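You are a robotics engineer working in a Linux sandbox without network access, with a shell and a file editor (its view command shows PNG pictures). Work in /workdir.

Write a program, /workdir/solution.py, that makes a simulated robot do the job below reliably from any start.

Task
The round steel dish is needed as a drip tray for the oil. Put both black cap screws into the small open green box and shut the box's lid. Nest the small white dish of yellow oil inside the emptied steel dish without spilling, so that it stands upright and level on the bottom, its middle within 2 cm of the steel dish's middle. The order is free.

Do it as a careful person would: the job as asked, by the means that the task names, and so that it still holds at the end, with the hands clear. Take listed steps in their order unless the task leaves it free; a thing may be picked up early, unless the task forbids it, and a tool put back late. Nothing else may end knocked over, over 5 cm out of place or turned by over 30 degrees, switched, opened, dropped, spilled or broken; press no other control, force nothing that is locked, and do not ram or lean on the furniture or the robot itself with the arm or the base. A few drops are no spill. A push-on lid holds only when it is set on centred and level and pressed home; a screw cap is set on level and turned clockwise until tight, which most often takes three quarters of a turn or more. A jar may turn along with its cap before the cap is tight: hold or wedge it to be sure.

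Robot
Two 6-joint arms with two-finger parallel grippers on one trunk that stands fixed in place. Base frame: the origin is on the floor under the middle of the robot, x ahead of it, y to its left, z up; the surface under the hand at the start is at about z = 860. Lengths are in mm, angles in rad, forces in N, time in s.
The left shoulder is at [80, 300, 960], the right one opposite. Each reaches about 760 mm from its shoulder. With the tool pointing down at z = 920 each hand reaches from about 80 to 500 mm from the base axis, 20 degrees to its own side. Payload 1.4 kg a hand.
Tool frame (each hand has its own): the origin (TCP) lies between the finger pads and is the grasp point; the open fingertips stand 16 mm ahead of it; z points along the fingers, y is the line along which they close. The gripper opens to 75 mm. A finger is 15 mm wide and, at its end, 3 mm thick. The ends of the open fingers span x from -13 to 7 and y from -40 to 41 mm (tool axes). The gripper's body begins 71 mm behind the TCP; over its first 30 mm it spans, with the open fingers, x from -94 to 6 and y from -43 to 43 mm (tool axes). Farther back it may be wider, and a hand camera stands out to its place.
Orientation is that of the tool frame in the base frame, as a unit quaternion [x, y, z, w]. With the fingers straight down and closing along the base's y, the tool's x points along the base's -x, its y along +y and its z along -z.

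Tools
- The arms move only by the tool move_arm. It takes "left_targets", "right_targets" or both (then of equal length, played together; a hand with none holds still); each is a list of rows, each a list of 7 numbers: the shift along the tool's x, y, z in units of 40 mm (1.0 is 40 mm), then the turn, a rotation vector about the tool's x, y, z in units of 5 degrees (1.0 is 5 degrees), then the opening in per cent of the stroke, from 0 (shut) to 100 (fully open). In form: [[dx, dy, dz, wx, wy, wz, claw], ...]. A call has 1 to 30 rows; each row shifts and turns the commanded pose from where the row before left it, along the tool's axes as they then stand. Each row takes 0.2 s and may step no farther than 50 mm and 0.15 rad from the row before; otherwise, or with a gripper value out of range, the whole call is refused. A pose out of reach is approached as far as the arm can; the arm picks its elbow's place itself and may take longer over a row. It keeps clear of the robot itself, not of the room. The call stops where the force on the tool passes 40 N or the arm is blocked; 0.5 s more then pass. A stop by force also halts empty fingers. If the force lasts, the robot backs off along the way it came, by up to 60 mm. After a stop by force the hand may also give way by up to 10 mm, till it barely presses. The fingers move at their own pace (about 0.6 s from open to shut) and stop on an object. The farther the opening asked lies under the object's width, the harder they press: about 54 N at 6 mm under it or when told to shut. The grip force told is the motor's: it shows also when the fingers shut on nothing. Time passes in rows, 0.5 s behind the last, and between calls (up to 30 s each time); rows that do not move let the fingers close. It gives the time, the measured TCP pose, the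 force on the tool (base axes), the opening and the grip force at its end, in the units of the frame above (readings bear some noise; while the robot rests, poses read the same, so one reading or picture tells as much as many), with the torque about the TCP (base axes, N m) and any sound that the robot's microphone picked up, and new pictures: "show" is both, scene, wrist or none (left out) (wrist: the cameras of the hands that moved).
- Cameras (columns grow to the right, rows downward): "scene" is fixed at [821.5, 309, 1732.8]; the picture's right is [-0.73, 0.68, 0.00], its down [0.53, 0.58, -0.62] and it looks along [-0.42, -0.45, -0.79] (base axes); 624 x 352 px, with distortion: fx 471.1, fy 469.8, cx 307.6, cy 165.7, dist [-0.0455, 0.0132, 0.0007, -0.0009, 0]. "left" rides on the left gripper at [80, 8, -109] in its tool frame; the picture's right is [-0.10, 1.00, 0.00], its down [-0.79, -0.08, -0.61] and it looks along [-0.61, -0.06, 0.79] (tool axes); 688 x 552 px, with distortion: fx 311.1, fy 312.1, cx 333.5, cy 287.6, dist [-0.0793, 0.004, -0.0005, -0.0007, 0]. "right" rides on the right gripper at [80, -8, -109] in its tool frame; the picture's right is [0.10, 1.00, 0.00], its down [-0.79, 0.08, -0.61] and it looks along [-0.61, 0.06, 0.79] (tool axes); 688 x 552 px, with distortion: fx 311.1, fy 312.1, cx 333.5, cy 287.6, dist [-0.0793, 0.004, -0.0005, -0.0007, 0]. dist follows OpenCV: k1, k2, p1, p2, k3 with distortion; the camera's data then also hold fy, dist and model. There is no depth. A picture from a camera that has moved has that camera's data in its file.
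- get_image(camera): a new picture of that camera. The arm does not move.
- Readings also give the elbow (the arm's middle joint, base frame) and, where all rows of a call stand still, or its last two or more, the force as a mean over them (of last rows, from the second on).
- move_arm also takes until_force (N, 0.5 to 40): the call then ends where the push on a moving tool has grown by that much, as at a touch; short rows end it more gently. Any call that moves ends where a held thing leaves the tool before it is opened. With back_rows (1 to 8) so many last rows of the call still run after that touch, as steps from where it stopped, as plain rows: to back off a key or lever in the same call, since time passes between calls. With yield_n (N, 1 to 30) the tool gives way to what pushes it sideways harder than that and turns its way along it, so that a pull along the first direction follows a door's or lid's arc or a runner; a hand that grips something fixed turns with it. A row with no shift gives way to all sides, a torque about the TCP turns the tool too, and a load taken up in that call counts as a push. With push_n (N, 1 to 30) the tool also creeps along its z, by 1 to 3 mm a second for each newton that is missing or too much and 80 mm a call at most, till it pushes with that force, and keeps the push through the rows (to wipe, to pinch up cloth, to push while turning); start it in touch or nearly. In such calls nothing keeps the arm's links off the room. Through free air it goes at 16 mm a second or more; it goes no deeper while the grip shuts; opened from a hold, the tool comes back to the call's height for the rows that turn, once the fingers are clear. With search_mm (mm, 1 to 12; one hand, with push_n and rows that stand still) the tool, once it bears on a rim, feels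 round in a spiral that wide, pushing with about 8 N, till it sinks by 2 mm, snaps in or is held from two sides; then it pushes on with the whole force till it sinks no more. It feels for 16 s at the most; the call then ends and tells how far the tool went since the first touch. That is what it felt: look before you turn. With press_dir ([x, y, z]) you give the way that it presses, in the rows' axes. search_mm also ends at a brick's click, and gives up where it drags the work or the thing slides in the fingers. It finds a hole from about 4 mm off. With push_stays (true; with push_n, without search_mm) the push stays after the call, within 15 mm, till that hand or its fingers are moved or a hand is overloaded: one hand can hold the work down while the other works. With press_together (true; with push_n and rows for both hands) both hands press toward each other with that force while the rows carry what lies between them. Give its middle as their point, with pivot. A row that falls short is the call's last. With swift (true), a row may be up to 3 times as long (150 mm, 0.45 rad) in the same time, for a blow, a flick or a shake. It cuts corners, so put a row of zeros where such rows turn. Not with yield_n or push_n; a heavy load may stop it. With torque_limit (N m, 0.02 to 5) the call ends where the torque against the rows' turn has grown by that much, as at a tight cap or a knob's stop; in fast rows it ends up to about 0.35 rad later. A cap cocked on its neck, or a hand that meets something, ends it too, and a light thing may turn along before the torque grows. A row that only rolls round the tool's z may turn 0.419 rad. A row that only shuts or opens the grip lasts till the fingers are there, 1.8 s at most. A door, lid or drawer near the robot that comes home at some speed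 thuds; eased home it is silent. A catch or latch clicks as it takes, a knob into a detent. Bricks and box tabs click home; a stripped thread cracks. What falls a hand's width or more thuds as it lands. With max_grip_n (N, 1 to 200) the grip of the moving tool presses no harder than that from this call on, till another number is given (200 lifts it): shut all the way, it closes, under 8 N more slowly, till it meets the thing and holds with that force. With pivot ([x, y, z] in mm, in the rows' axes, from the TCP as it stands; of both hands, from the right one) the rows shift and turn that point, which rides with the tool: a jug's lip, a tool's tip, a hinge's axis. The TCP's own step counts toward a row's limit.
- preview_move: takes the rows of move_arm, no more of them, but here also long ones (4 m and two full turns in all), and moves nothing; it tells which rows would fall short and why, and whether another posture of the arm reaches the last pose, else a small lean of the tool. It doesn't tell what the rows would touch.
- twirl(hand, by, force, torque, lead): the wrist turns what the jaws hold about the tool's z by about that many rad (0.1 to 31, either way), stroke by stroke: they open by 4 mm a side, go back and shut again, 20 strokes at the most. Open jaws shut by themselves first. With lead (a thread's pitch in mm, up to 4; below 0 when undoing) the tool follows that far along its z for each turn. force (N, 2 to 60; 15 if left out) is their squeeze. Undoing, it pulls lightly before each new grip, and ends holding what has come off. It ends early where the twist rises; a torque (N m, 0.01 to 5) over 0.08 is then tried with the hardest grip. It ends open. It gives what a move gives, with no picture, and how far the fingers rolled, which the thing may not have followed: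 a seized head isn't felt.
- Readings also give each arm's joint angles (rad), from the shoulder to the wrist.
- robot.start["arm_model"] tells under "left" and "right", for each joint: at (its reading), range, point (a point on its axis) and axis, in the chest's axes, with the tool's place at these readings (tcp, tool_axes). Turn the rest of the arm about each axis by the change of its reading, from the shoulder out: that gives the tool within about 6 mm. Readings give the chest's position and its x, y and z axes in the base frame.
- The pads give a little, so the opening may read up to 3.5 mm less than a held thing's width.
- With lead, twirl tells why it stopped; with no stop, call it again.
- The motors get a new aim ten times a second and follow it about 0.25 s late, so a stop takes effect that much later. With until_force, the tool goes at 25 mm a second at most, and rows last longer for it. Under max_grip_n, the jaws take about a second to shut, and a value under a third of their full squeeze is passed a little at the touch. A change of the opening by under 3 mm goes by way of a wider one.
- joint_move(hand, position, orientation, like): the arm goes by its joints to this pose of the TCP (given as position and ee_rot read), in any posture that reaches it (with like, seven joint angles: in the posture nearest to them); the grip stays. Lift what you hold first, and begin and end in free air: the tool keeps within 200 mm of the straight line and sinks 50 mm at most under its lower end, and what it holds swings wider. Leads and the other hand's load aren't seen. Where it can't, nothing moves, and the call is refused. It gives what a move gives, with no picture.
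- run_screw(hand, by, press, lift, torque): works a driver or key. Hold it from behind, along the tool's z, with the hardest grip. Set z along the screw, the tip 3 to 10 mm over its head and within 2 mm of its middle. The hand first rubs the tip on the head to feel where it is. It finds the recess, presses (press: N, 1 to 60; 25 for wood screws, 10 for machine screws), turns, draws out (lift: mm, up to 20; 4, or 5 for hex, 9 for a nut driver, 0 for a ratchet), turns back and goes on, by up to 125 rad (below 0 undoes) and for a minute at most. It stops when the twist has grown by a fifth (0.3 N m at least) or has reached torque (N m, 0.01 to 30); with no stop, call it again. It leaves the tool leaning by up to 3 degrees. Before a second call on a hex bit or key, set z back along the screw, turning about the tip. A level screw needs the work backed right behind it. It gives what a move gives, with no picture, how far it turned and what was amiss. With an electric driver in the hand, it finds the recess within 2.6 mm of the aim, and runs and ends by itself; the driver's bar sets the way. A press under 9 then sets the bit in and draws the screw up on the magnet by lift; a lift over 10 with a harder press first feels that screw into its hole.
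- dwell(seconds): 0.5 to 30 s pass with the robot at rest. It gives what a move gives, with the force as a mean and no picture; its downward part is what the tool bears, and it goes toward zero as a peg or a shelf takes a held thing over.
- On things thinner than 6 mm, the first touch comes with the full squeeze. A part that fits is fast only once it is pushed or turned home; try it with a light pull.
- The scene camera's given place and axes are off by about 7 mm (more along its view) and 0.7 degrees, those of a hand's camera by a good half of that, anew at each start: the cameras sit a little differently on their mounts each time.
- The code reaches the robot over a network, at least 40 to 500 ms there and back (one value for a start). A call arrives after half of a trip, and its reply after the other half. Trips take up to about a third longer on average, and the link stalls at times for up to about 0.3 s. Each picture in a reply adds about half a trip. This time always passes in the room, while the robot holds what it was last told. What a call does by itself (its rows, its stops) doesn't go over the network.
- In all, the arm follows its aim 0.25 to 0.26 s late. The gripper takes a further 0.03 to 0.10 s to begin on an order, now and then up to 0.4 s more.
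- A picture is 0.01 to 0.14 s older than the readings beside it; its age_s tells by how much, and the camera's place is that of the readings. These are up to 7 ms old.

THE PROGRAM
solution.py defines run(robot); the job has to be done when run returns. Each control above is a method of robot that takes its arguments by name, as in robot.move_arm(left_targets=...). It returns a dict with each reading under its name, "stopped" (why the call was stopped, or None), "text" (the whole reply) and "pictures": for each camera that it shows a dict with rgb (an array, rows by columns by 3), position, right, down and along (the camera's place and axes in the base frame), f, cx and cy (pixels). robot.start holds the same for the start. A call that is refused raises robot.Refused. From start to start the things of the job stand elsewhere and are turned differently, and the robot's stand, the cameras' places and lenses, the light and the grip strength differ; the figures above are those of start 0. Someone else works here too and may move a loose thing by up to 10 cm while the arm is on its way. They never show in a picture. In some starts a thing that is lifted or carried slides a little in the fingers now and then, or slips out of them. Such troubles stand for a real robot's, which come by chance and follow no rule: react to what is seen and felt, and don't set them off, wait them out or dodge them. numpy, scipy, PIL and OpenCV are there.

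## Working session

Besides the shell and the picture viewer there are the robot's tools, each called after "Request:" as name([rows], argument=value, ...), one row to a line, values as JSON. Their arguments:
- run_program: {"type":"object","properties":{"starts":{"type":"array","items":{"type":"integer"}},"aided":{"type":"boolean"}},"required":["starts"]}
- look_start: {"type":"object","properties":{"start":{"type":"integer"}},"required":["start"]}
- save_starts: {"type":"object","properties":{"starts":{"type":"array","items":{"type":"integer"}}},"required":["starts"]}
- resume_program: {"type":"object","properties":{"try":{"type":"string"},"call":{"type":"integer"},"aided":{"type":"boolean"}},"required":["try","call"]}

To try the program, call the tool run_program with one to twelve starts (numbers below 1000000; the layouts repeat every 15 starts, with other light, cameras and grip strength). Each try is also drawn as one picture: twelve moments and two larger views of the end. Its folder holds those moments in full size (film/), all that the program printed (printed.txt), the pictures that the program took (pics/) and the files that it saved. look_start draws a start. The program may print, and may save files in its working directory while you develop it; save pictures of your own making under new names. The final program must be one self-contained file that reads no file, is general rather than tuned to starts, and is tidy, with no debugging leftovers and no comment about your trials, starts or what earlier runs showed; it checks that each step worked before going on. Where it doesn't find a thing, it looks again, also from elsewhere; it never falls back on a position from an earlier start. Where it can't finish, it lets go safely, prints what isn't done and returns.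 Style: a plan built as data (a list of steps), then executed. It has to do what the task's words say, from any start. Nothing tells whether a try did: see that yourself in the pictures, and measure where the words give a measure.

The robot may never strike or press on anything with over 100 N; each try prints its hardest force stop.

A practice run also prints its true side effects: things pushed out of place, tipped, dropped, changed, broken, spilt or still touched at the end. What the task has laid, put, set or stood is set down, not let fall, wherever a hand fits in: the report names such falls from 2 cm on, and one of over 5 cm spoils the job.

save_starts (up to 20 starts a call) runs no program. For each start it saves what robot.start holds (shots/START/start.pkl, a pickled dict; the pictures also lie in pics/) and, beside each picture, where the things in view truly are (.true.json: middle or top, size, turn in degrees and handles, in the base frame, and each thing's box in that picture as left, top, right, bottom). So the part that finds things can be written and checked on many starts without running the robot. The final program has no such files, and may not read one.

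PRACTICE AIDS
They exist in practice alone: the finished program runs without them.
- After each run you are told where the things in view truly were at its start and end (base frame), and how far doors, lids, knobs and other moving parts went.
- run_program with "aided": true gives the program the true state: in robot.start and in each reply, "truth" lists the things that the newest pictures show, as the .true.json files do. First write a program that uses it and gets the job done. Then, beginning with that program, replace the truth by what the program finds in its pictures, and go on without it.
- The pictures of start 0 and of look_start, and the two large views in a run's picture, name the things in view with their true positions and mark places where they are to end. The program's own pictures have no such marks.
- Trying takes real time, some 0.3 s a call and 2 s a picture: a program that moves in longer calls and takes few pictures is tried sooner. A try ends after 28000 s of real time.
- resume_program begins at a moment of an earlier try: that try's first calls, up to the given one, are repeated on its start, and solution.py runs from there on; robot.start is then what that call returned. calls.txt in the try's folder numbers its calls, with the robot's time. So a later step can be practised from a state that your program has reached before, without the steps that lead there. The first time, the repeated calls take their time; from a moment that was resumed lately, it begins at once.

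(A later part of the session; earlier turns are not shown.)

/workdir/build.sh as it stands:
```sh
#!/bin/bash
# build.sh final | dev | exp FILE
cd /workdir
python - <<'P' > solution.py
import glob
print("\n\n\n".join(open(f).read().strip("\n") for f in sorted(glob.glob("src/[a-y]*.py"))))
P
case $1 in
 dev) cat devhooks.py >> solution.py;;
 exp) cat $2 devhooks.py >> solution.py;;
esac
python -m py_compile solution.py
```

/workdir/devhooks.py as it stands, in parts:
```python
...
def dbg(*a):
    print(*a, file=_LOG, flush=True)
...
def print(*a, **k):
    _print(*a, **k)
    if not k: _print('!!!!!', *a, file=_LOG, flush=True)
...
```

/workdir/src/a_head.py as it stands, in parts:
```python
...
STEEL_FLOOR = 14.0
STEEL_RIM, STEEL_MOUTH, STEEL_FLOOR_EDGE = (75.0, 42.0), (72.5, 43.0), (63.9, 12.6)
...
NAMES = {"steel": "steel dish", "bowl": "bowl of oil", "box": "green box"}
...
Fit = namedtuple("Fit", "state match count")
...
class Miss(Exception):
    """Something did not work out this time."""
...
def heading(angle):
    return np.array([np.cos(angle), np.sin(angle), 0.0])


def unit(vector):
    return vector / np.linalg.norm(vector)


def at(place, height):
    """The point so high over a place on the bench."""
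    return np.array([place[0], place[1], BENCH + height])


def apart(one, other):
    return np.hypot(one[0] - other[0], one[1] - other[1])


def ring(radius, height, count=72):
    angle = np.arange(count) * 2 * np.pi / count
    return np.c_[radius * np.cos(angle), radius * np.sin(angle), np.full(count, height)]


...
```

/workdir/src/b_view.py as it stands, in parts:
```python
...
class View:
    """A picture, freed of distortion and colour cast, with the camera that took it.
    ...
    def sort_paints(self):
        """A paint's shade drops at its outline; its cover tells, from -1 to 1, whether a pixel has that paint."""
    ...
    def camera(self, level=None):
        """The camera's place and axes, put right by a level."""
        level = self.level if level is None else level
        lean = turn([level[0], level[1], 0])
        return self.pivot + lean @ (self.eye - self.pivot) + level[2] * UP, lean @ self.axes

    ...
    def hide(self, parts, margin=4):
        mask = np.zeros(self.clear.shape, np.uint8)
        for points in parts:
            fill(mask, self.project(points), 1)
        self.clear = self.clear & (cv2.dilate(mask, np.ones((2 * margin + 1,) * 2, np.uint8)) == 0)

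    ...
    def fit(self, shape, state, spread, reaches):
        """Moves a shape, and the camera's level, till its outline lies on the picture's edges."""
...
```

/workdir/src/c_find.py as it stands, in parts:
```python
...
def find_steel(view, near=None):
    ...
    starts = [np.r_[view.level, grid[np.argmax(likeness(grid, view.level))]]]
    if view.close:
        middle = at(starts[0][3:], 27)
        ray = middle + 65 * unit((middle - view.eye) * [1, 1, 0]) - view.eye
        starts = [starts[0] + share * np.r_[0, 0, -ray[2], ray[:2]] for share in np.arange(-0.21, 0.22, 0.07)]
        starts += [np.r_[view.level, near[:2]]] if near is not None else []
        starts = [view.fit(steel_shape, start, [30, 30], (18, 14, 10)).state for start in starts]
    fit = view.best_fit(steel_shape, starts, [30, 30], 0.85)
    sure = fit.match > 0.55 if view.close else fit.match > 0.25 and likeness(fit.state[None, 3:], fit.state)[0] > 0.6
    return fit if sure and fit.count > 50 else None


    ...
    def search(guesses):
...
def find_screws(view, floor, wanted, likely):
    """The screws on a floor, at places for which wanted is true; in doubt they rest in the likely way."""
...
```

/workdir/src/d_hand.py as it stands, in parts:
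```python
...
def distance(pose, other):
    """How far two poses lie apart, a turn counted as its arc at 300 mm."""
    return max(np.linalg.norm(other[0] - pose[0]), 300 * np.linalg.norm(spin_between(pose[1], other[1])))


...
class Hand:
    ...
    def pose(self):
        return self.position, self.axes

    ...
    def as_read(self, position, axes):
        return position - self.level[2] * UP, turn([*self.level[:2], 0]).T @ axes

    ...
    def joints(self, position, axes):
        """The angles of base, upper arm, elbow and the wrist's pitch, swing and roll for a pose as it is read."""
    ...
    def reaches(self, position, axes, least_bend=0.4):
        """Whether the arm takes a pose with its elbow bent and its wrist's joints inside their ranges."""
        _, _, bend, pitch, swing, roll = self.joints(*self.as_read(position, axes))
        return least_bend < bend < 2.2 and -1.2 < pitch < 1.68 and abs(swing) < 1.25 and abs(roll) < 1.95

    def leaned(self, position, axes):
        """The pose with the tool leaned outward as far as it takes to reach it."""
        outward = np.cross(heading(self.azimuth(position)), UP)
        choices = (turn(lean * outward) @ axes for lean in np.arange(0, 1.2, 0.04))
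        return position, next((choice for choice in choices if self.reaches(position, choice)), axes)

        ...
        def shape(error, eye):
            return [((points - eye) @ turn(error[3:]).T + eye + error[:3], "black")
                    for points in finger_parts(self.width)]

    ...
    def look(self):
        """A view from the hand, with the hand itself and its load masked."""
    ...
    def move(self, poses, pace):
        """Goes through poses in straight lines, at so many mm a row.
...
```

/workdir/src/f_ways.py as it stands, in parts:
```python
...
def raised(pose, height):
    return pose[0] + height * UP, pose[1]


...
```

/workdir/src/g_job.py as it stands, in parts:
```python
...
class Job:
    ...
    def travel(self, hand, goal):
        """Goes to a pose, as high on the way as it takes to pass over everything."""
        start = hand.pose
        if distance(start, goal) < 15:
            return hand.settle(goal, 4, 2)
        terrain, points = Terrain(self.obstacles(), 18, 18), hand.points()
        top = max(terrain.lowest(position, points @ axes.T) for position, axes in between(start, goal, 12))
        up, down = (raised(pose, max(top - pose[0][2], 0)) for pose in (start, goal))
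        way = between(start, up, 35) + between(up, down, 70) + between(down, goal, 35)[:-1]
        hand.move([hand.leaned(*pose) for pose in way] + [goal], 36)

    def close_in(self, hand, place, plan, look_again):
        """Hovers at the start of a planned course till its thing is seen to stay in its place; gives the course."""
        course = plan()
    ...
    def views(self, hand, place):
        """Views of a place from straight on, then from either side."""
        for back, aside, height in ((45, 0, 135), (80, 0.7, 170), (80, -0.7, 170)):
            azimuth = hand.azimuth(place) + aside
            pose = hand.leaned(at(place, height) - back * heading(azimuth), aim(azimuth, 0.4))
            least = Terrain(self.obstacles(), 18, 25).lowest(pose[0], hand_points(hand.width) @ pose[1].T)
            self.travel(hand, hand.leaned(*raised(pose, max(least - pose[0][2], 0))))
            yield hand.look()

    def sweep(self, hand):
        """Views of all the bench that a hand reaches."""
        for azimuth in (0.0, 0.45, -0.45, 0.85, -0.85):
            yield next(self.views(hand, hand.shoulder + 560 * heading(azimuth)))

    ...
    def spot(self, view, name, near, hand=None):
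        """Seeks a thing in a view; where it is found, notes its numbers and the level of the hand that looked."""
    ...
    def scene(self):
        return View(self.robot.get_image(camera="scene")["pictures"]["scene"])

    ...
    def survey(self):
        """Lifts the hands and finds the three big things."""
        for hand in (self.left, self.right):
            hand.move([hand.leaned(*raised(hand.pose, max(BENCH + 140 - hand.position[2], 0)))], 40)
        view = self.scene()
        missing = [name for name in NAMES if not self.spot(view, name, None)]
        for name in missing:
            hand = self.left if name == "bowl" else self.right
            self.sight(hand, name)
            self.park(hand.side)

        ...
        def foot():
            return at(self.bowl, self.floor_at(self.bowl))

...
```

```bash
cd /workdir && cat > ed.py <<'P'
def edit(p, *pairs):
    s=open(p).read()
    for a,b in pairs:
        assert s.count(a)==1,(p,a,s.count(a))
        s=s.replace(a,b)
    open(p,'w').write(s)
P
python - <<'P'
from ed import edit
edit('src/c_find.py',("fit.match > 0.25 and likeness","fit.match > 0.45 and likeness"))
edit('src/d_hand.py',
('''        _, _, bend, pitch, swing, roll = self.joints(*self.as_read(position, axes))
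        return least_bend < bend < 2.2 and -1.2 < pitch < 1.68 and abs(swing) < 1.25 and abs(roll) < 1.95
''','''        base, _, bend, pitch, swing, roll = self.joints(*self.as_read(position, axes))
        return least_bend < bend < 2.2 and -1.2 < pitch < 1.68 and max(abs(base), abs(swing)) < 1.25 and abs(roll) < 1.95
'''),
("with its elbow bent and its wrist's joints inside their ranges","with its elbow bent and its other joints inside their ranges"))
edit('src/g_job.py',
('''        hand.move([hand.leaned(*pose) for pose in way] + [goal], 36)
''','''        hand.move([hand.leaned(*pose) for pose in way] + [goal], 36)
        if distance(hand.pose, goal) > 60:
            raise Miss(f"the {hand.side} hand did not get where it was sent")
'''),
('"""Views of a place from straight on, then from either side."""','"""Views of a place from straight on, then from either side, as far as the hand reaches them."""'),
('''            self.travel(hand, hand.leaned(*raised(pose, max(least - pose[0][2], 0))))
            yield hand.look()
''','''            pose = hand.leaned(*raised(pose, max(least - pose[0][2], 0)))
            if hand.reaches(*pose):
                self.travel(hand, pose)
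                yield hand.look()
'''),
("yield next(self.views(hand, hand.shoulder + 560 * heading(azimuth)))","yield from islice(self.views(hand, hand.shoulder + 560 * heading(azimuth)), 1)"),
('''        """Lifts the hands and finds the three big things."""''','''        """Lifts the hands and finds the three big things; what an arm hides now may have shown at first."""'''),
('''        view = self.scene()
        missing = [name for name in NAMES if not self.spot(view, name, None)]
''','''        scenes = self.scene(), View(self.robot.start["pictures"]["scene"])
        missing = [name for name in NAMES if not any(self.spot(view, name, None) for view in scenes)]
'''))
P
awk 'length>120{print FILENAME": "FNR}' src/*.py
```

```text
src/d_hand.py: 118
```

```bash
cd /workdir && python - <<'P'
from ed import edit
edit('src/d_hand.py',
('''        return least_bend < bend < 2.2 and -1.2 < pitch < 1.68 and max(abs(base), abs(swing)) < 1.25 and abs(roll) < 1.95
''','''        in_range = abs(base) < 1.25 and -1.2 < pitch < 1.68 and abs(swing) < 1.25 and abs(roll) < 1.95
        return in_range and least_bend < bend < 2.2
'''))
P
cat > e15.py <<'P'

# experiment: the scene camera never shows anything, and gives a false lead for the steel dish
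_fs = find_steel
def find_steel(view, near=None):
    return _fs(view, near) if view.close else Fit(np.r_[view.level, 331.7, 603.9], 0.5, 60)
_fb = find_bowl
def find_bowl(view, near=None):
    return _fb(view, near) if view.close else None
_fx = find_box
def find_box(view, near=None, angles=(2.1,)):
    return _fx(view, near, angles) if view.close else None
P
./build.sh exp e15.py
```

```text
(no output)
```

Request:
run_program(starts=[235,237], aided=true)

```text
start 235: the program ran to its end; ended at 233 s after 101 calls; force stops 0; side effects: none; picture: runs/036_start235/film.png
truly, at the start (base frame, mm): cap screw middle [580.0, -25.0, 890.0], turned -90.0 degrees; cap screw middle [580.0, -75.0, 890.0], turned -90.0 degrees; cap screw box lid middle [599.0, -371.0, 941.0], turned to 120.0 degrees (shut 0.0, open 150.0); dish of linseed oil middle [493.0, 254.0, 875.0], turned 97.0 degrees; parts dish top [580.0, -50.0, 874.0], turned -90.0 degrees; cap screw box middle [565.0, -344.0, 887.0], turned 52.0 degrees; steel parts dish middle [580.0, -50.0, 881.0], turned -90.0 degrees; lock washer box lid middle [753.0, 199.0, 903.0], turned to -0.0 degrees (shut 0.0, open 150.0); button middle [756.0, -400.0, 884.0], slid to -0.0 (shut 0.0, open 2.0); lock washer box middle [755.0, 199.0, 881.0], turned -100.0 degrees; wood moisture meter middle [775.0, -400.0, 872.0], turned -90.0 degrees; taper plug box middle [793.0, 94.0, 887.0], turned -91.0 degrees; taper plug box lid middle [795.0, 94.0, 914.0], turned to -0.0 degrees (shut 0.0, open 150.0)
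truly, at the end (base frame, mm): cap screw box top [568.0, -341.0, 862.0], turned 54.0 degrees; cap screw box lid middle [567.0, -339.0, 915.0], turned to -0.0 degrees (shut 0.0, open 150.0); dish of linseed oil middle [585.0, -52.0, 889.0], turned 104.0 degrees; parts dish top [580.0, -50.0, 874.0], turned -90.0 degrees; cap screw box middle [568.0, -341.0, 887.0], turned 54.0 degrees; steel parts dish middle [580.0, -50.0, 881.0], turned -90.0 degrees; lock washer box lid middle [753.0, 199.0, 903.0], turned to -0.0 degrees (shut 0.0, open 150.0); button middle [756.0, -400.0, 884.0], slid to -0.0 (shut 0.0, open 2.0); lock washer box middle [755.0, 199.0, 881.0], turned -100.0 degrees; wood moisture meter middle [775.0, -400.0, 872.0], turned -90.0 degrees
truly, parts that move: cap screw box lid turns from 0 (shut) to 150 (open) degrees: 120 at the start, -0 to 120 on the way, -0 at the end; lock washer box lid turns from 0 (shut) to 150 (open) degrees: -0 at the start, -0 to -0 on the way, -0 at the end; button slides from 0 (shut) to 2 (open) mm: -0 at the start, -0 to -0 on the way, -0 at the end; taper plug box lid turns from 0 (shut) to 150 (open) degrees: -0 at the start, -0 to -0 on the way, -0 at the end; parts scale tare button slides from 0 (shut) to 2 (open) mm: -0 at the start, -0 to -0 on the way, -0 at the end; clamp arm turns from 0 (shut) to 90 (open) degrees: -0 at the start, -0 to -0 on the way, -0 at the end; clamp lever turns from 0 (shut) to 40 (open) degrees: -0 at the start, -0 to -0 on the way, -0 at the end
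All steps are done.

start 237: the program ran to its end; ended at 269 s after 130 calls; force stops 0; side effects: none; picture: runs/036_start237/film.png
truly, at the start (base frame, mm): cap screw middle [630.0, 75.0, 890.0], turned -90.0 degrees; cap screw box top [504.0, -171.0, 862.0], turned 150.0 degrees; cap screw middle [630.0, 25.0, 890.0], turned -90.0 degrees; cap screw box lid middle [526.0, -134.0, 941.0], turned to 120.0 degrees (shut 0.0, open 150.0); dish of linseed oil middle [652.0, 258.0, 875.0], turned -41.0 degrees; parts dish top [630.0, 50.0, 874.0], turned -90.0 degrees; cap screw box middle [504.0, -171.0, 887.0], turned 150.0 degrees; steel parts dish middle [630.0, 50.0, 881.0], turned -90.0 degrees; lock washer box lid middle [803.0, 299.0, 903.0], turned to -0.0 degrees (shut 0.0, open 150.0); lock washer box middle [805.0, 299.0, 881.0], turned -100.0 degrees; button middle [806.0, -300.0, 884.0], slid to -0.0 (shut 0.0, open 2.0); wood moisture meter middle [825.0, -300.0, 872.0], turned -90.0 degrees; parts scale tare button middle [789.0, -515.0, 879.0], slid to -0.0 (shut 0.0, open 2.0)
truly, at the end (base frame, mm): cap screw box top [503.0, -179.0, 862.0], turned 141.0 degrees; cap screw box lid middle [501.0, -181.0, 915.0], turned to -0.0 degrees (shut 0.0, open 150.0); dish of linseed oil middle [634.0, 47.0, 889.0], turned -39.0 degrees; parts dish top [630.0, 50.0, 874.0], turned -90.0 degrees; cap screw box middle [503.0, -179.0, 887.0], turned 141.0 degrees; steel parts dish middle [630.0, 50.0, 881.0], turned -90.0 degrees; lock washer box lid middle [803.0, 299.0, 903.0], turned to -0.0 degrees (shut 0.0, open 150.0); lock washer box middle [805.0, 299.0, 881.0], turned -100.0 degrees
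truly, parts that move: cap screw box lid turns from 0 (shut) to 150 (open) degrees: 120 at the start, -0 to 120.1 on the way, -0 at the end; lock washer box lid turns from 0 (shut) to 150 (open) degrees: -0 at the start, -0 to -0 on the way, -0 at the end; button slides from 0 (shut) to 2 (open) mm: -0 at the start, -0 to -0 on the way, -0 at the end; parts scale tare button slides from 0 (shut) to 2 (open) mm: -0 at the start, -0 to -0 on the way, -0 at the end; taper plug box lid turns from 0 (shut) to 150 (open) degrees: -0 at the start, -0 to -0 on the way, -0 at the end; clamp arm turns from 0 (shut) to 90 (open) degrees: -0 at the start, -0 to -0 on the way, -0 at the end; clamp lever turns from 0 (shut) to 40 (open) degrees: -0 at the start, -0 to -0 on the way, -0 at the end
stow_screw: the fingers did not get the screw
All steps are done.
```

```bash
cd /workdir && python dg.py '036*'; sed -n '/===== pick_screw/,/lid_stroke/p' runs/036_start237/dbg.txt | cut -c1-170 | grep -v "box lid" | head -150
```

```text
036_start235 v0_bowlNONE v0_bowlNONE v0_boxNONE v0_boxNONE v0_bowlNONE v0_boxNONE |G32 w11.1 |S37f2 fall11/t12 |G37 w11.1 |S40f5 fall8/t2 |L74 lid40 |L23 lid-0 click |P38 w2.2 b4/2 b10/1 b11/2 b62/2 b55/4 b61/3 b62/1 b20/2 b15/2 b14/0
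036_start237 v0_bowlNONE v0_bowlNONE v0_boxNONE v0_boxNONE v0_bowlNONE v0_boxNONE v3_steelNONE |G54 v8_steelNONE |G57 v9_steelNONE w0.0 <<stow_screw: the fingers did not get the screw>> |G54 w10.2 |S29f2 [box seat_screw d8 y-9 t0] fall52/t29 |G60 |G63 |G60 v19_steelNONE v20_steelNONE v21_steelNONE w11.0 |S34f3 fall13/t29 |L57 lid49 |L23 lid-0 click |P38 w2.9 b8/3 b12/3 b3/2 b5/2 b8/2 b68/2 b65/1 b68/2 b21/2 b15/2 b14/0
===== pick_screw
  screw_grasp [625.   21.3 906. ] tilt 54 q [30. 37. 45. 27.  0.  0.] open 36 
#17 t36.5 r 14r 141.1mm -> [625.7  21.3 949.6] F [5.5 4.1 1.5] w 36.0 
  v5 find_steel lv [0.2 0.7] 1.3 n [632.1  52.2] [] m0.69/240
  v5 find_screws lv [0.2 0.7] 1.2 n [641.   33.5] [] m0.63/88 on_head
  v5 find_screws NONE
#19 t40.2 r 3r 17.4mm -> [632.6  28.9 946.9] F [-4.4 -2.1  0.3] w 36.0 
  v6 find_steel lv [ 0.8 -0.1] 1.3 n [635.1  55.4] [] m0.66/240
  v6 find_screws lv [ 0.9 -0.1] 0.8 n [644.4  36.2] [] m0.62/94 on_head
  v6 find_screws NONE
#21 t43.1 r 2r 3.5mm -> [637.4  31.6 946.8] F [-9.3 -4.9 -1.7] w 36.0 
  v7 find_steel lv [ 1.  -0.2] 1.2 n [634.2  55.1] [] m0.62/240
  v7 find_screws lv [ 1.  -0.2] 3.1 n [636.   31.2] [] m0.75/104 on_head
  v7 find_screws NONE
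#23 t46.8 r 3r 14.4mm -> [629.3  27.2 941.6] F [9.7 6.1 1.6] w 36.0 
  v8 find_steel NONE
  v8 find_screws lv [ 0.9 -0.2] 0.6 n [642.7  34.5] [] m0.69/89 on_tip
  v8 find_screws NONE
  screw_grasp [634.9  30.1 909.3] tilt 57 q [30. 35. 44. 24. -0.  0.] open 46 
#25 t51.3 r 8r 10.5mm -> [633.5  28.2 945.1] F [ 1.8  0.9 -1.1] w 46.0 
  v9 find_steel NONE
  v9 find_screws lv [ 0.9 -0.2] -0.8 n [644.5  32.9] [] m0.69/91 on_tip
  v9 find_screws NONE
#27 t54.3 r 2r 8.0mm -> [636.9  30.3 955.2] F [-14.7  -7.7  -3. ] w 46.0 
#28 t56.0 r 5r 33.6mm -> [638.4  30.1 927.6] F [0.  1.1 0.8] w 46.0 
#29 t57.3 r 3r 14.9mm -> [636.7  28.4 912.7] F [1.8 1.8 2.4] w 46.0 
   TRUE cap screw [627.0, 22.0, 890.0] -88.0 0 
#30 t58.8 r 2r 0.0mm -> [638.6  29.3 913.9] F [-3.8 -1.9  0.8] w 0.0 
!!!!! stow_screw: the fingers did not get the screw
===== regroup
#31 t60.0 r 2r 0.0mm -> [637.3  28.7 912.4] F [-5.5 -2.3 -0.4] w 8.0 
#32 t61.7 r 5r 48.1mm -> [638.8  26.3 936.1] F [-0.5 -0.6 -2.8] w 8.0 
===== find_loose_screw
#33 t64.2 r 9r 68.7mm -> [604.2   9.9 995.9] F [ 1.   1.1 -1.7] w 36.0 
  v10 find_steel lv [ 1.1 -0.3] 0.9 n [634.9  54. ] [] m0.69/240
  v10 find_screws lv [ 1.1 -0.3] 2.1 n [631.7  25.8] [] m1.00/82 on_head lv [ 1.1 -0.3] 1.8 n [636.  80.] [] m0.94/68 on_head
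  v10 find_screws NONE
===== pick_screw
  screw_grasp [624.1  21.5 906. ] tilt 54 q [30. 37. 46. 27. -0.  0.] open 36 
#35 t70.2 r 9r 68.5mm -> [624.9  22.8 953.3] F [-2.  -2.1  1.8] w 36.0 
  v11 find_steel lv [0.7 0.2] 1.7 n [633.9  53.2] [] m0.68/240
  v11 find_screws lv [0.7 0.2] 0.8 n [640.9  31.5] [] m0.57/91 on_head
  v11 find_screws NONE
#37 t73.8 r 3r 9.6mm -> [632.   27.4 945. ] F [-5.4 -3.5 -1. ] w 36.0 
  v12 find_steel lv [0.3 0.7] 1.4 n [632.   52.8] [] m0.74/240
  v12 find_screws lv [0.3 0.7] 0.4 n [640.5  32.5] [] m0.53/93 on_head
  v12 find_screws NONE
#39 t77.7 r 4r 15.9mm -> [633.7  29.8 920.6] F [13.3  6.3  1.3] w 36.0 
#40 t79.2 r 4r 28.8mm -> [634.2  27.9 907. ] F [6.6 4.9 1.1] w 36.0 
   TRUE cap screw [626.0, 23.0, 890.0] -88.0 0 
#41 t80.4 r 2r 0.0mm -> [633.7  28.4 906.2] F [-1.5 -0.1  1.7] w 10.2 
   TRUE cap screw [623.0, 22.0, 900.0] -88.0 1 
#42 t81.9 r 4r 37.1mm -> [632.2  26.1 917.7] F [-6.1 -3.  -3.8] w 10.2 
===== seat_screw
   TRUE cap screw [448.0, -185.0, 985.0] -98.0 31 
#43 t87.0 r 22r 250.0mm -> [ 464.3 -182.2  995. ] F [4.9 2.1 2.3] w 10.2 
  v13 find_box lv [ 1.7 -0.8] 2.7 n [ 508.4 -171.7] [149.7 121.1] m0.90/230
  screw_seat [ 511.6 -179.3  901.3] tilt 29 q [ 14.  62.  75.  51.  13. -43.] open 0.0 fall 1.6
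   TRUE cap screw [501.0, -178.0, 955.0] -58.0 30 
#45 t92.7 r 16r 59.5mm -> [ 509.  -166.3  965. ] F [-0.1  0.3  1.3] w 10.2 
  v14 find_box lv [ 1.6 -0.7] 2.8 n [ 507.  -170.8] [149.8 119. ] m0.96/251
   TRUE cap screw [500.0, -178.0, 930.0] -58.0 29 
#47 t94.9 r 5r 16.1mm -> [ 506.9 -164.   940.3] F [4.9 2.  1.7] w 10.2 
   TRUE cap screw [503.0, -191.0, 890.0] -58.0 29 
   TRUE cap screw box [503.0, -179.0, 887.0] 141.0 0 
#48 t98.0 r 12r 54.0mm -> [ 510.6 -178.6  899.8] F [ 0.4 -0.1  2.5] w 10.2 
   TRUE cap screw [503.0, -196.0, 878.0] -59.0 0 
   TRUE cap screw box [502.0, -179.0, 887.0] 141.0 0 
#49 t99.6 r 2r 0.0mm -> [ 510.5 -178.9  898.9] F [-2.6 -0.6  0.6] w 18.1 
#50 t102.9 r 13r 80.2mm -> [ 505.9 -165.6  962. ] F [ 0.8 -1.  -3. ] w 18.1 
#51 t106.8 r 16r 53.3mm -> [ 464.  -184.8  993.7] F [-0.5 -0.3 -2.5] w 18.1 
  v15 find_box lv [ 1.8 -0.8] 2.7 n [ 506.6 -180.5] [140.6 120.5] m0.91/239
  v15 find_screws NONE
  v15 find_screws NONE
===== find_loose_screw
#53 t111.7 r 18r 251.4mm -> [ 594.5   28.5 1001.9] F [3.2 2.6 1.3] w 36.2 
  v16 find_steel lv [0.7 0.3] 2.2 n [633.8  52.8] [] m0.69/240
  v16 find_screws lv [0.7 0.3] 3.1 n [635.4  78.8] [] m0.94/71 on_head
  v16 find_screws NONE
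===== pick_screw
  screw_grasp [627.7  73.8 905.1] tilt 60 q [33. 32. 40. 21. -0.  0.] open 36 
#55 t117.3 r 11r 88.3mm -> [628.1  73.8 939.2] F [-5.4 -3.8  0.1] w 36.2 
  v17 find_steel lv [0.7 1.2] 3.1 n [636.4  56.3] [] m0.65/240
  v17 find_screws lv [0.7 1.2] 3.3 n [644.5  89.1] [] m0.75/89 on_head
  v17 find_screws NONE
  screw_grasp [637.   83.6 904.7] tilt 63 q [ 36.  30.  40.  17.  -2. -25.] open 36 
#57 t122.7 r 11r 11.9mm -> [637.2  83.  938.3] F [-3.6 -3.1  0.3] w 36.2 
  v18 find_steel lv [0.5 0.3] -0.1 n [631.6  55.1] [] m0.66/225
  v18 find_screws lv [0.5 0.2] 0.9 n [634.1  81.7] [] m0.80/107 on_head
  v18 find_screws NONE
  screw_grasp [626.4  76.6 905.1] tilt 60 q [34. 32. 40. 22. -0.  0.] open 36 
#59 t128.4 r 11r 25.8mm -> [627.4  76.8 940.9] F [ 0.6  1.3 -1.7] w 36.2 
  v19 find_steel NONE
  v19 find_screws lv [0.5 0.2] 2.1 n [645.8  83.9] [] m0.74/92 on_head
  v19 find_screws NONE
#61 t131.7 r 3r 17.7mm -> [638.2  79.  946.6] F [-12.2  -7.   -1.6] w 36.2 
  v20 find_steel NONE
  v20 find_screws lv [0.5 0.2] 2.8 n [638.8  79.5] [] m0.93/107 on_head
  v20 find_screws NONE
#63 t134.3 r 2r 14.4mm -> [630.6  74.2 937.1] F [ 8.   6.1 -0.2] w 36.2 
#64 t135.2 r 1r 5.0mm -> [631.3  74.5 948.2] F [12.5  8.8  2. ] w 36.2 
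  v21 find_steel NONE
  v21 find_screws lv [0.4 0.2] 2.0 n [640.5  80.3] [] m0.91/100 on_head
  v21 find_screws NONE
#66 t139.3 r 5r 46.4mm -> [632.   74.6 922.7] F [5.1 4.  2.3] w 36.2 
#67 t140.8 r 4r 17.8mm -> [632.3  74.5 898.6] F [-5.9 -4.2  1. ] w 36.2 
#68 t141.8 r 2r 17.9mm -> [634.5  75.1 902.2] F [-7.3 -4.6 -1. ] w 36.2 
   TRUE cap screw [631.0, 74.0, 890.0] -90.0 1 
#69 t143.1 r 2r 0.0mm -> [635.3  75.4 903.6] F [4.6 4.4 0.2] w 11.0 
   TRUE cap screw [628.0, 72.0, 897.0] -90.0 1 
#70 t144.6 r 4r 21.5mm -> [633.2  73.5 911.2] F [ 0.9  1.5 -3.4] w 11.0 
===== seat_screw
   TRUE cap screw [453.0, -192.0, 988.0] -104.0 36 
#71 t150.3 r 25r 291.1mm -> [ 463.4 -191.4  995.7] F [5.5 1.3 0.9] w 11.0 
  v22 find_box lv [ 1.7 -0.7] 2.9 n [ 506.8 -180. ] [140.9 120.4] m0.90/233
  screw_seat [ 505.6 -172.6  901.5] tilt 34 q [  9.  56.  67.  59.  29. -34.] open 0.0 fall 3.0
   TRUE cap screw [506.0, -182.0, 963.0] -70.0 29 
#73 t155.5 r 14r 58.6mm -> [ 513.3 -177.4  971.4] F [-2.8 -1.  -2. ] w 11.0 
  v23 find_box lv [ 1.4 -0.8] 3.4 n [ 505. -178.] [140.9 119.5] m0.94/266
   TRUE cap screw [504.0, -182.0, 951.0] -70.0 30 
#75 t157.2 r 2r 17.1mm -> [ 511.2 -175.3  959.3] F [3.  0.6 1.5] w 11.0 
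   TRUE cap screw [501.0, -182.0, 952.0] -70.0 30 
#76 t158.3 r 2r 12.3mm -> [ 508.9 -177.4  959.5] F [-0.5 -0.3 -2.1] w 11.0 
   TRUE cap screw [505.0, -182.0, 929.0] -70.0 29 
#77 t159.9 r 4r 24.2mm -> [ 512.2 -176.3  937.7] F [9.8 0.5 2.5] w 11.0 
   TRUE cap screw [498.0, -175.0, 891.0] -70.0 29 
#78 t162.6 r 10r 50.5mm -> [ 504.2 -168.8  898.9] F [-1.5 -1.   1.6] w 11.0 
   TRUE cap screw [485.0, -177.0, 878.0] -55.0 0 
#79 t164.2 r 2r 0.0mm -> [ 503.9 -169.   898.5] F [-1.2  0.  -0.1] w 19.0 
#80 t166.9 r 10r 68.2mm -> [ 510.5 -177.7  960.6] F [-3.8 -0.4 -2.1] w 19.0 
#81 t170.2 r 13r 62.8mm -> [ 459.5 -189.8  990.1] F [ 0.4  0.2 -1.3] w 19.0 
  v24 find_box lv [ 1.8 -0.9] 2.4 n [ 506.2 -177.9] [141.  120.3] m0.97/236
  v24 find_screws NONE
  v24 find_screws NONE
#83 t172.0 r 2r 6.8mm -> [ 462.7 -189.3  992.6] F [-8.4 -4.  -4.8] w 19.0 
  v25 find_box lv [ 1.8 -0.9] 3.0 n [ 505.5 -178.1] [141.1 120.5] m0.93/248
#85 t173.7 r 2r 0.0mm -> [ 463.  -189.4  992.9] F [-3.3 -2.4 -0.9] w 0.0 
  lid_stroke [ 490.9 -166.9  958.8] tilt 57 q [ 33.  64.  75.  52. -53.  27.] open 0.0 
```

```bash
cd /workdir && cat > t36.py <<'P'
import glob,re,numpy as np
rows=[]
for d in sorted(glob.glob('runs/0[123]*/dbg.txt')):
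    if int(d[5:8])<17: continue
    last=None; tilt=None; phase=''
    for l in open(d):
        if l.startswith('====='): phase=l.split()[1]
        m=re.search(r'screw_grasp .* tilt (\d+)',l)
        if m: tilt=int(m[1])
        if 'find_screws' in l:
            f=[(np.array(list(map(float,a.split()))),float(b),c) for a,b,c in re.findall(r'n \[(.*?)\] \[.*?\] m([\d.]+)/\d+ ?(\w*)',l)]
            if not f: continue
            if phase=='find_loose_screw': last=f; first=True
            elif phase=='pick_screw' and last and first:
                first=False
                p,mm,c=f[0]; q=min(last,key=lambda x:np.linalg.norm(x[0]-p))
                r=q[0]-[60,-300]; r/=np.linalg.norm(r); dd=p-q[0]
                rows.append((tilt,mm,q[1],dd@r,dd@[-r[1],r[0]],d[5:-8]))
for r in sorted(rows): print('%d m%.2f (%.2f) along %.1f side %.1f %s'%r)
P
python t36.py | awk '{printf "%s%s", $0, (NR%2? "   |   ":"\n")}'
```

```text
17 m0.99 (1.00) along -0.3 side -1.3 022_start116   |   17 m1.00 (0.53) along -4.2 side 9.8 024_start121
17 m1.00 (1.00) along -0.9 side -2.4 022_start119   |   20 m0.99 (0.98) along -0.8 side 1.2 022_start116
20 m1.00 (1.00) along -0.2 side -0.3 023_start127   |   20 m1.00 (1.00) along -0.1 side -0.6 022_start112
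20 m1.00 (1.00) along 2.2 side -1.1 035_start231   |   23 m1.00 (0.91) along 2.0 side 0.9 024_start123
23 m1.00 (1.00) along -1.0 side -0.8 022_start111   |   23 m1.00 (1.00) along -0.4 side -1.2 022_start119
23 m1.00 (1.00) along -0.2 side -1.5 017_start6   |   26 m0.95 (0.96) along -26.6 side -53.4 035_start231
26 m0.99 (1.00) along 0.1 side 0.9 017_start6   |   26 m1.00 (0.96) along 0.8 side -1.3 023_start123
26 m1.00 (0.96) along 2.8 side -1.7 031_start219   |   26 m1.00 (0.97) along 1.0 side -1.0 024_start123
26 m1.00 (0.98) along -42.7 side -26.4 022_start112   |   26 m1.00 (0.98) along -0.7 side 0.1 022_start111
29 m1.00 (1.00) along -1.3 side -0.2 023_start120   |   29 m1.00 (1.00) along -0.5 side 1.9 024_start120
29 m1.00 (1.00) along -0.2 side -1.2 017_start9   |   29 m1.00 (1.00) along -0.2 side -2.1 022_start114
29 m1.00 (1.00) along -0.2 side -2.1 035_start264   |   29 m1.00 (1.00) along -0.0 side -1.6 024_start120
29 m1.00 (1.00) along 0.2 side -1.8 031_start249   |   29 m1.00 (1.00) along 0.6 side -1.5 031_start234
32 m0.55 (0.60) along 6.8 side -0.4 024_start125   |   32 m0.58 (0.58) along 7.2 side -1.3 024_start125
32 m0.61 (0.64) along 8.0 side -0.9 024_start125   |   32 m0.64 (0.97) along 4.9 side 4.7 024_start125
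32 m0.67 (0.65) along 7.1 side -1.3 024_start125   |   32 m0.76 (0.94) along 13.0 side -1.3 025_start125
32 m0.80 (1.00) along 15.6 side 2.2 025_start125   |   32 m0.92 (0.94) along 0.1 side 1.4 025_start125
32 m0.96 (0.90) along 0.4 side 0.7 024_start123   |   32 m0.98 (0.98) along -0.9 side 3.6 031_start234
32 m0.98 (1.00) along 21.5 side 44.2 024_start125   |   32 m0.98 (1.00) along 34.7 side 10.5 035_start235
32 m0.99 (1.00) along -0.6 side 2.3 031_start219   |   32 m0.99 (1.00) along -0.2 side 2.4 031_start249
32 m1.00 (0.84) along 9.0 side 2.5 036_start235   |   32 m1.00 (1.00) along -1.3 side 2.2 017_start9
32 m1.00 (1.00) along -1.3 side 2.8 022_start114   |   32 m1.00 (1.00) along -1.2 side 1.8 035_start264
32 m1.00 (1.00) along -0.9 side 1.6 023_start125   |   32 m1.00 (1.00) along -0.3 side -4.2 017_start10
32 m1.00 (1.00) along -0.3 side -4.3 023_start121   |   32 m1.00 (1.00) along 0.5 side -4.2 024_start121
32 m1.00 (1.00) along 1.0 side -1.1 022_start110   |   34 m1.00 (0.98) along 1.6 side -0.9 022_start118
34 m1.00 (0.99) along 0.3 side -1.9 031_start214   |   34 m1.00 (1.00) along -1.7 side 4.1 024_start120
34 m1.00 (1.00) along 0.8 side -2.5 022_start109   |   34 m1.00 (1.00) along 1.1 side 1.2 024_start122
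37 m0.91 (0.98) along 1.0 side -1.9 017_start4   |   37 m0.97 (1.00) along -28.7 side -10.2 024_start121
37 m0.98 (1.00) along 1.4 side -1.2 035_start227   |   37 m0.99 (0.98) along -2.7 side 3.4 025_start125
37 m0.99 (1.00) along -0.5 side -0.7 036_start235   |   37 m0.99 (1.00) along 1.3 side -0.8 024_start122
37 m1.00 (0.91) along -31.2 side -7.6 022_start110   |   37 m1.00 (1.00) along -1.1 side -0.3 017_start2
37 m1.00 (1.00) along -0.1 side -3.0 035_start229   |   37 m1.00 (1.00) along 0.1 side 0.3 017_start10
37 m1.00 (1.00) along 0.2 side -0.7 035_start235   |   37 m1.00 (1.00) along 1.1 side -0.6 022_start107
37 m1.00 (1.00) along 1.6 side 0.1 023_start122   |   40 m0.93 (0.94) along 2.3 side 2.2 022_start109
40 m0.99 (0.94) along 1.7 side -0.2 035_start227   |   43 m0.91 (0.92) along 1.9 side 3.5 017_start4
43 m0.91 (0.99) along 0.1 side 2.3 031_start214   |   43 m0.93 (0.95) along -0.3 side 0.9 022_start118
43 m0.93 (0.97) along -1.1 side 1.9 035_start229   |   43 m0.97 (1.00) along -0.8 side 1.4 017_start2
43 m1.00 (0.98) along 0.1 side 0.2 024_start122   |   43 m1.00 (0.98) along 0.5 side -0.3 022_start107
52 m0.76 (0.94) along 5.0 side -2.3 022_start117   |   54 m0.57 (1.00) along 10.8 side 0.4 036_start237
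54 m0.62 (0.99) along 12.7 side -0.5 017_start12   |   54 m0.63 (0.91) along 11.2 side 2.7 036_start237
54 m0.64 (0.95) along 15.3 side -1.2 035_start237   |   60 m0.73 (0.89) along 9.8 side 3.1 035_start237
60 m0.75 (0.94) along 13.3 side 3.6 036_start237   |   60 m0.80 (0.89) along 13.6 side 1.8 022_start117
60 m0.86 (0.92) along 8.2 side 2.1 017_start12   |   60 m0.93 (0.91) along 4.5 side 5.6 022_start117
```

```bash
cd /workdir && cat drawlib.py | head -30; grep -n "pkl" t2[5-9].py t3*.py | head -5; cat > t37.py <<'P'
from dv import *
import re
def load(f):
    d=pickle.load(open(f,'rb')); v=View.__new__(View)
    v.rgb=d['rgb'].astype(np.float32); v.clear=np.unpackbits(d['clear'])[:v.rgb.shape[0]*v.rgb.shape[1]].reshape(v.rgb.shape[:2])>0
    for k in ('lens','eye','axes','pivot','close','level','level_spread'): setattr(v,k,d[k])
    v.sort_paints(); return v,d
def near_wall(place, eye):
    rim, base = (ring(STEEL_RIM[0] - 1, height, 36) + at(place, 0) for height in (STEEL_RIM[1] + 1, 0))
    facing = ((rim - at(place, 0)) * (eye - rim))[:, :2].sum(1) > 0
    return [np.vstack([rim[[i - 1, i]], base[[i - 1, i]]]) for i in np.flatnonzero(facing)]
if __name__=='__main__':
  for run in sys.argv[1:]:
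    steel=None; phase=''
    for l in open(f'runs/{run}/dbg.txt'):
        if l.startswith('====='): phase=l.split()[1]
        m=re.match(r'\s+v(\d+) find_steel (NONE|lv \[(.*?)\] (\S+) n \[(.*?)\])',l)
        if not m or m[1]=='0' or phase not in('find_loose_screw','pick_screw'): continue
        v,d=load(f'runs/{run}/v{int(m[1]):02d}.pkl')
        if m[2]!='NONE': v.level=np.r_[np.radians(list(map(float,m[3].split()))),float(m[4])]; steel=np.array(list(map(float,m[5].split())))
        v.level_spread=np.minimum(v.level_spread,[.01,.01,2.5])
        T=d['truth']; off=steel-T['steel parts dish'][0]['centre'][:2]
        tr=[np.array(t['centre'][:2])+off for t in T['cap screw'] if apart(t['centre'],steel)<75]
        if not tr: continue
        t=min(tr,key=lambda t:apart(t,d['pose'][0])); ray=unit(t-v.eye[:2]); out=[]
        for mask in (None,2,6):
            c=v.clear
            if mask: v.hide(near_wall(steel,v.camera()[0]),mask)
            r=find_screws(v,STEEL_FLOOR,lambda p:apart(p,t)<28,on_head); v.clear=c
            out.append('%5.1f %5.1f m%.2f/%d %s'%((r[0].foot[:2]-t)@ray,(r[0].foot[:2]-t)@[-ray[1],ray[0]],r[0].fit.match,r[0].fit.count,r[0].rest.__name__[3:]) if r else 'NONE'+' '*21)
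        print(run,m[1],phase[:4],'N' if m[2]=='NONE' else ' ','el %.2f'%((v.camera()[0][2]-874)/apart(v.eye,t)),' | '.join(out))
P
python t37.py 035_start237 036_start237 022_start117 025_start125 036_start235
```

```text
def draw(v,items=(),s=1,crop=None,text=None):
    """items: (shape,state) pairs"""
    im=np.clip(np.maximum(v.rgb[...,::-1],0)**0.8*210,0,255).astype(np.uint8)
    im[~v.clear]=im[~v.clear]//4*3
    im=cv2.resize(im,None,fx=s,fy=s,interpolation=cv2.INTER_CUBIC)
    us=[]
    for shape,state in items:
        for P,paint in shape(state[3:],v.camera(state)[0]):
            u=(v.project(P,state)+.5)*s-.5; us.append(u)
            cv2.polylines(im,[np.round(cv2.convexHull(np.clip(u,-5000,5000).astype(np.float32))*16).astype(np.int32)],True,(255,0,255),1,cv2.LINE_AA,4)
    if crop and us:
        u=np.clip(np.vstack(us),0,im.shape[1::-1]); c=(u.min(0)+u.max(0))/2; h=int(max(u.max(0)-u.min(0))*1.15+30)
        im=cv2.resize(cv2.getRectSubPix(im,(h,h),(float(c[0]),float(c[1]))),(crop,crop),interpolation=cv2.INTER_AREA)
    elif crop: im=cv2.resize(im,(crop,crop),interpolation=cv2.INTER_AREA)
    if text: cv2.putText(im,text,(4,14),0,.45,(0,0,255),1,cv2.LINE_AA)
    return im
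t25.py:2:st=pickle.load(open('shots/0/start.pkl','rb'))
t26.py:2:st=pickle.load(open('shots/0/start.pkl','rb'))
t27.py:2:st=pickle.load(open('shots/0/start.pkl','rb'))
t27.py:15:pickle.dump(bad,open(f'bad{k}_{sys.argv[2]}.pkl','wb'))
t28.py:3:st=pickle.load(open('shots/0/start.pkl','rb'))
035_start237 1 find   el 0.78   1.6   0.8 m0.95/83 head |   1.6   0.8 m0.95/83 head |   1.6   0.8 m0.95/83 head
035_start237 2 pick N el 0.51  17.0  -1.4 m0.64/87 head |  17.0  -1.4 m0.64/87 head |   5.7  -1.3 m0.91/66 head
035_start237 3 pick   el 0.46 NONE                      |   3.5   0.0 m0.86/63 head |   3.5   0.0 m0.85/59 head
035_start237 4 pick   el 0.71   1.2  -0.2 m0.94/81 head |   1.2  -0.2 m0.94/81 head |   1.2  -0.2 m0.94/81 head
035_start237 5 pick   el 0.55   6.2   0.2 m0.56/95 head |   4.2   0.2 m0.92/76 head |   3.8   0.2 m0.91/72 head
035_start237 6 pick   el 0.50  14.9   0.2 m0.64/90 head |   4.6   0.3 m0.89/67 head |   4.6   0.3 m0.89/64 head
035_start237 7 pick   el 0.53   3.0  -0.1 m0.76/106 head |   2.7  -0.1 m0.95/78 head |   2.6  -0.1 m0.93/76 head
035_start237 8 pick   el 0.46  14.5  -1.1 m0.63/85 tip |   5.8  -0.9 m0.89/61 head |   6.2  -0.9 m0.93/57 head
035_start237 9 pick   el 0.68   1.5   0.0 m1.00/75 head |   1.5   0.0 m1.00/75 head |   1.4   0.0 m1.00/75 head
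035_start237 13 find   el 0.68   3.0   0.2 m0.89/71 head |   3.0   0.2 m0.89/71 head |   3.0   0.2 m0.89/71 head
035_start237 14 pick N el 0.38  12.8   3.1 m0.73/92 head |  12.8   3.1 m0.73/92 head |  12.8   3.1 m0.73/92 head
035_start237 15 pick N el 0.43   8.7   2.9 m0.86/105 head |   8.7   2.9 m0.86/105 head |   8.7   2.9 m0.86/105 head
035_start237 16 pick N el 0.42  11.6  -0.1 m0.87/101 head |  11.6  -0.1 m0.87/101 head |  11.6  -0.1 m0.87/101 head
035_start237 17 pick N el 0.42  11.6   0.0 m0.86/100 head |  11.6   0.0 m0.86/100 head |  11.6   0.0 m0.86/100 headTraceback (most recent call last):
  File "/workdir/t37.py", line 22, in <module>
    T=d['truth']; off=steel-T['steel parts dish'][0]['centre'][:2]
                      ~~~~~^~~~~~~~~~~~~~~~~~~~~~~~~~~~~~~~~~~~~~~
TypeError: unsupported operand type(s) for -: 'NoneType' and 'list'
```

```bash
cd /workdir && sed -i "s/        v.level_spread=np.minimum/        if steel is None: continue\n        v.level_spread=np.minimum/; s/for mask in (None,2,6)/for mask in (None,4,8)/" t37.py && python t37.py 036_start237 022_start117 025_start125 036_start235 035_start231 022_start110 022_start112
```

```text
036_start237 4 find   el 0.65  -2.6  -0.3 m0.91/35 head |  -2.9  -0.3 m0.96/24 head |  -3.2  -0.2 m0.95/19 head
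036_start237 5 pick   el 0.52  10.9   0.5 m0.63/88 head |   4.2   0.5 m0.94/64 head |   4.0   0.5 m0.93/61 head
036_start237 6 pick   el 0.48  11.0  -0.2 m0.63/94 head |   1.6  -0.0 m0.92/61 head |   1.6  -0.0 m0.92/56 head
036_start237 7 pick   el 0.52   2.1  -0.0 m0.74/104 head |   1.7  -0.0 m0.90/72 head |   1.7  -0.0 m0.89/68 head
036_start237 8 pick N el 0.47   9.6  -0.8 m0.69/89 tip |   5.9  -0.7 m0.89/60 head |   5.8  -0.7 m0.90/56 head
036_start237 9 pick N el 0.45  13.7  -3.5 m0.60/93 head |   3.0  -3.0 m0.85/53 head |   3.1  -3.0 m0.84/50 head
036_start237 10 find   el 0.75  -0.2   0.0 m1.00/82 head |  -0.2   0.0 m1.00/82 head |  -0.1   0.0 m1.00/71 head
036_start237 11 pick   el 0.54  11.8   0.0 m0.57/92 head |   1.7   0.1 m0.91/62 head |   1.4   0.1 m0.89/58 head
036_start237 12 pick   el 0.53  13.8   0.4 m0.52/94 head |   3.5   0.3 m0.95/66 head |   3.5   0.3 m0.94/61 head
036_start237 16 find   el 0.67   1.9  -0.2 m0.94/71 head |   1.9  -0.2 m0.94/71 head |   1.9  -0.2 m0.94/71 head
036_start237 17 pick   el 0.36  11.1   1.4 m0.75/90 head |  10.9   1.4 m0.75/90 head |   6.2   1.4 m0.90/69 head
036_start237 18 pick   el 0.38   3.1  -0.9 m0.85/107 head |   3.1  -0.9 m0.85/107 head |   3.1  -0.9 m0.85/107 head
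036_start237 19 pick N el 0.35  13.6  -5.5 m0.74/92 head |  13.6  -5.5 m0.74/92 head |   4.0  -5.1 m0.86/76 head
036_start237 20 pick N el 0.43   5.2  -5.0 m0.93/107 head |   5.2  -5.0 m0.93/107 head |   5.2  -5.0 m0.93/107 head
036_start237 21 pick N el 0.42   7.1  -5.4 m0.91/100 head |   7.1  -5.4 m0.91/100 head |   7.1  -5.4 m0.91/100 head
022_start117 1 find   el 0.79   2.1  -0.6 m0.94/78 head |   2.1  -0.6 m0.94/78 head |   2.1  -0.6 m0.94/78 head
022_start117 2 pick   el 0.54   3.4   0.0 m0.76/93 head |   2.2   0.0 m0.91/65 head |   2.3   0.0 m0.91/62 head
022_start117 3 pick   el 0.56   2.9   0.0 m0.83/95 head |   1.7   0.0 m0.89/73 head |   1.2   0.0 m0.88/69 head
022_start117 7 find   el 0.70   3.0  -1.0 m0.89/72 head |   3.0  -1.0 m0.89/72 head |   3.0  -1.0 m0.89/72 head
022_start117 8 pick   el 0.36   9.7  -0.3 m0.80/90 head |   9.7  -0.3 m0.80/90 head |   9.2  -0.4 m0.82/76 head
022_start117 9 find   el 0.63   2.9  -0.4 m0.91/72 head |   2.9  -0.4 m0.91/72 head |   2.9  -0.4 m0.91/72 head
022_start117 10 pick N el 0.41   7.7   5.0 m0.94/96 head |   7.7   5.0 m0.94/96 head |   7.7   5.0 m0.94/96 head
022_start117 11 pick N el 0.43   6.9   5.0 m0.94/101 head |   6.9   5.0 m0.94/101 head |   6.9   5.0 m0.94/101 head
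025_start125 1 find   el 0.94 NONE                      | NONE                      | NONE                     
025_start125 2 pick   el 0.87   1.0  -0.3 m0.99/81 head |   1.0  -0.3 m0.99/81 head |   1.0  -0.3 m0.99/81 head
025_start125 3 pick   el 0.87   1.0  -0.3 m0.99/81 head |   1.0  -0.3 m0.99/81 head |   1.0  -0.3 m0.99/81 head
036_start235 3 find   el 0.71   0.3  -0.7 m0.84/71 head |   0.1  -0.7 m0.89/46 head |  -0.2  -0.7 m0.90/41 head
036_start235 4 pick   el 0.96   2.1  -0.5 m1.00/78 head |   2.1  -0.5 m1.00/78 head |   2.1  -0.5 m1.00/78 head
036_start235 5 pick   el 0.99   1.8  -0.5 m1.00/83 head |   1.8  -0.5 m1.00/83 head |   1.8  -0.5 m1.00/83 head
036_start235 9 find   el 0.95  -0.0   0.5 m1.00/57 head |  -0.0   0.5 m1.00/57 head |  -0.0   0.5 m1.00/57 head
036_start235 10 pick   el 0.84   0.3   0.4 m0.99/89 head |   0.3   0.4 m0.99/89 head |   0.3   0.4 m0.99/89 head
035_start231 1 find   el 1.17   0.2  -0.3 m1.00/55 head |   0.2  -0.3 m1.00/55 head |   0.2  -0.3 m1.00/55 head
035_start231 2 pick   el 1.16  -0.2  -0.1 m1.00/68 head |  -0.2  -0.1 m1.00/68 head |  -0.2  -0.1 m1.00/68 head
035_start231 6 find   el 1.05   1.1  -0.3 m0.96/52 head |   1.1  -0.3 m0.96/52 head |   1.1  -0.3 m0.96/52 head
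035_start231 7 pick   el 1.24  -0.4   0.1 m0.98/87 head |  -0.4   0.1 m0.98/87 head |  -0.4   0.1 m0.98/87 head
035_start231 8 pick   el 1.30  -0.7   0.2 m0.95/61 head |  -0.7   0.2 m0.95/61 head |  -0.7   0.2 m0.95/61 head
035_start231 9 pick   el 1.22  -0.8   0.3 m0.99/68 head |  -0.8   0.3 m0.99/68 head |  -0.8   0.3 m0.99/68 head
022_start110 1 find   el 1.10   0.9  -0.2 m1.00/60 head |   0.9  -0.2 m1.00/60 head |   0.9  -0.2 m1.00/60 head
022_start110 2 pick   el 0.97   0.6   0.1 m1.00/86 head |   0.6   0.1 m1.00/86 head |   0.6   0.1 m1.00/86 head
022_start110 6 find   el 0.96   0.8  -0.1 m0.91/58 head |   0.8  -0.1 m0.91/58 head |   0.8  -0.1 m0.91/58 head
022_start110 7 pick   el 1.06  -0.0   0.4 m0.99/112 head |  -0.0   0.4 m0.99/112 head |  -0.0   0.4 m0.99/112 head
022_start110 8 pick   el 1.27   0.3   0.4 m1.00/75 head |   0.3   0.4 m1.00/75 head |   0.3   0.4 m1.00/75 head
022_start110 9 pick   el 0.98  -0.0   0.4 m1.00/84 head |  -0.0   0.4 m1.00/84 head |  -0.0   0.4 m1.00/84 head
022_start112 2 find   el 1.21   0.1  -0.3 m1.00/56 head |   0.1  -0.3 m1.00/56 head |   0.1  -0.3 m1.00/56 head
022_start112 3 pick   el 1.31   0.5  -0.4 m1.00/71 head |   0.5  -0.4 m1.00/71 head |   0.5  -0.4 m1.00/71 head
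022_start112 7 find   el 1.10   0.9   0.2 m0.98/53 head |   0.9   0.2 m0.98/53 head |   0.9   0.2 m0.98/53 head
022_start112 8 pick   el 1.64   0.5   0.4 m0.99/97 head |   0.5   0.4 m0.99/97 head |   0.5   0.4 m0.99/97 head
022_start112 9 pick   el 1.63   0.0   0.4 m1.00/67 head |   0.0   0.4 m1.00/67 head |   0.0   0.4 m1.00/67 head
022_start112 10 pick   el 1.41   0.2   0.4 m1.00/70 head |   0.2   0.4 m1.00/70 head |   0.2   0.4 m1.00/70 head
```

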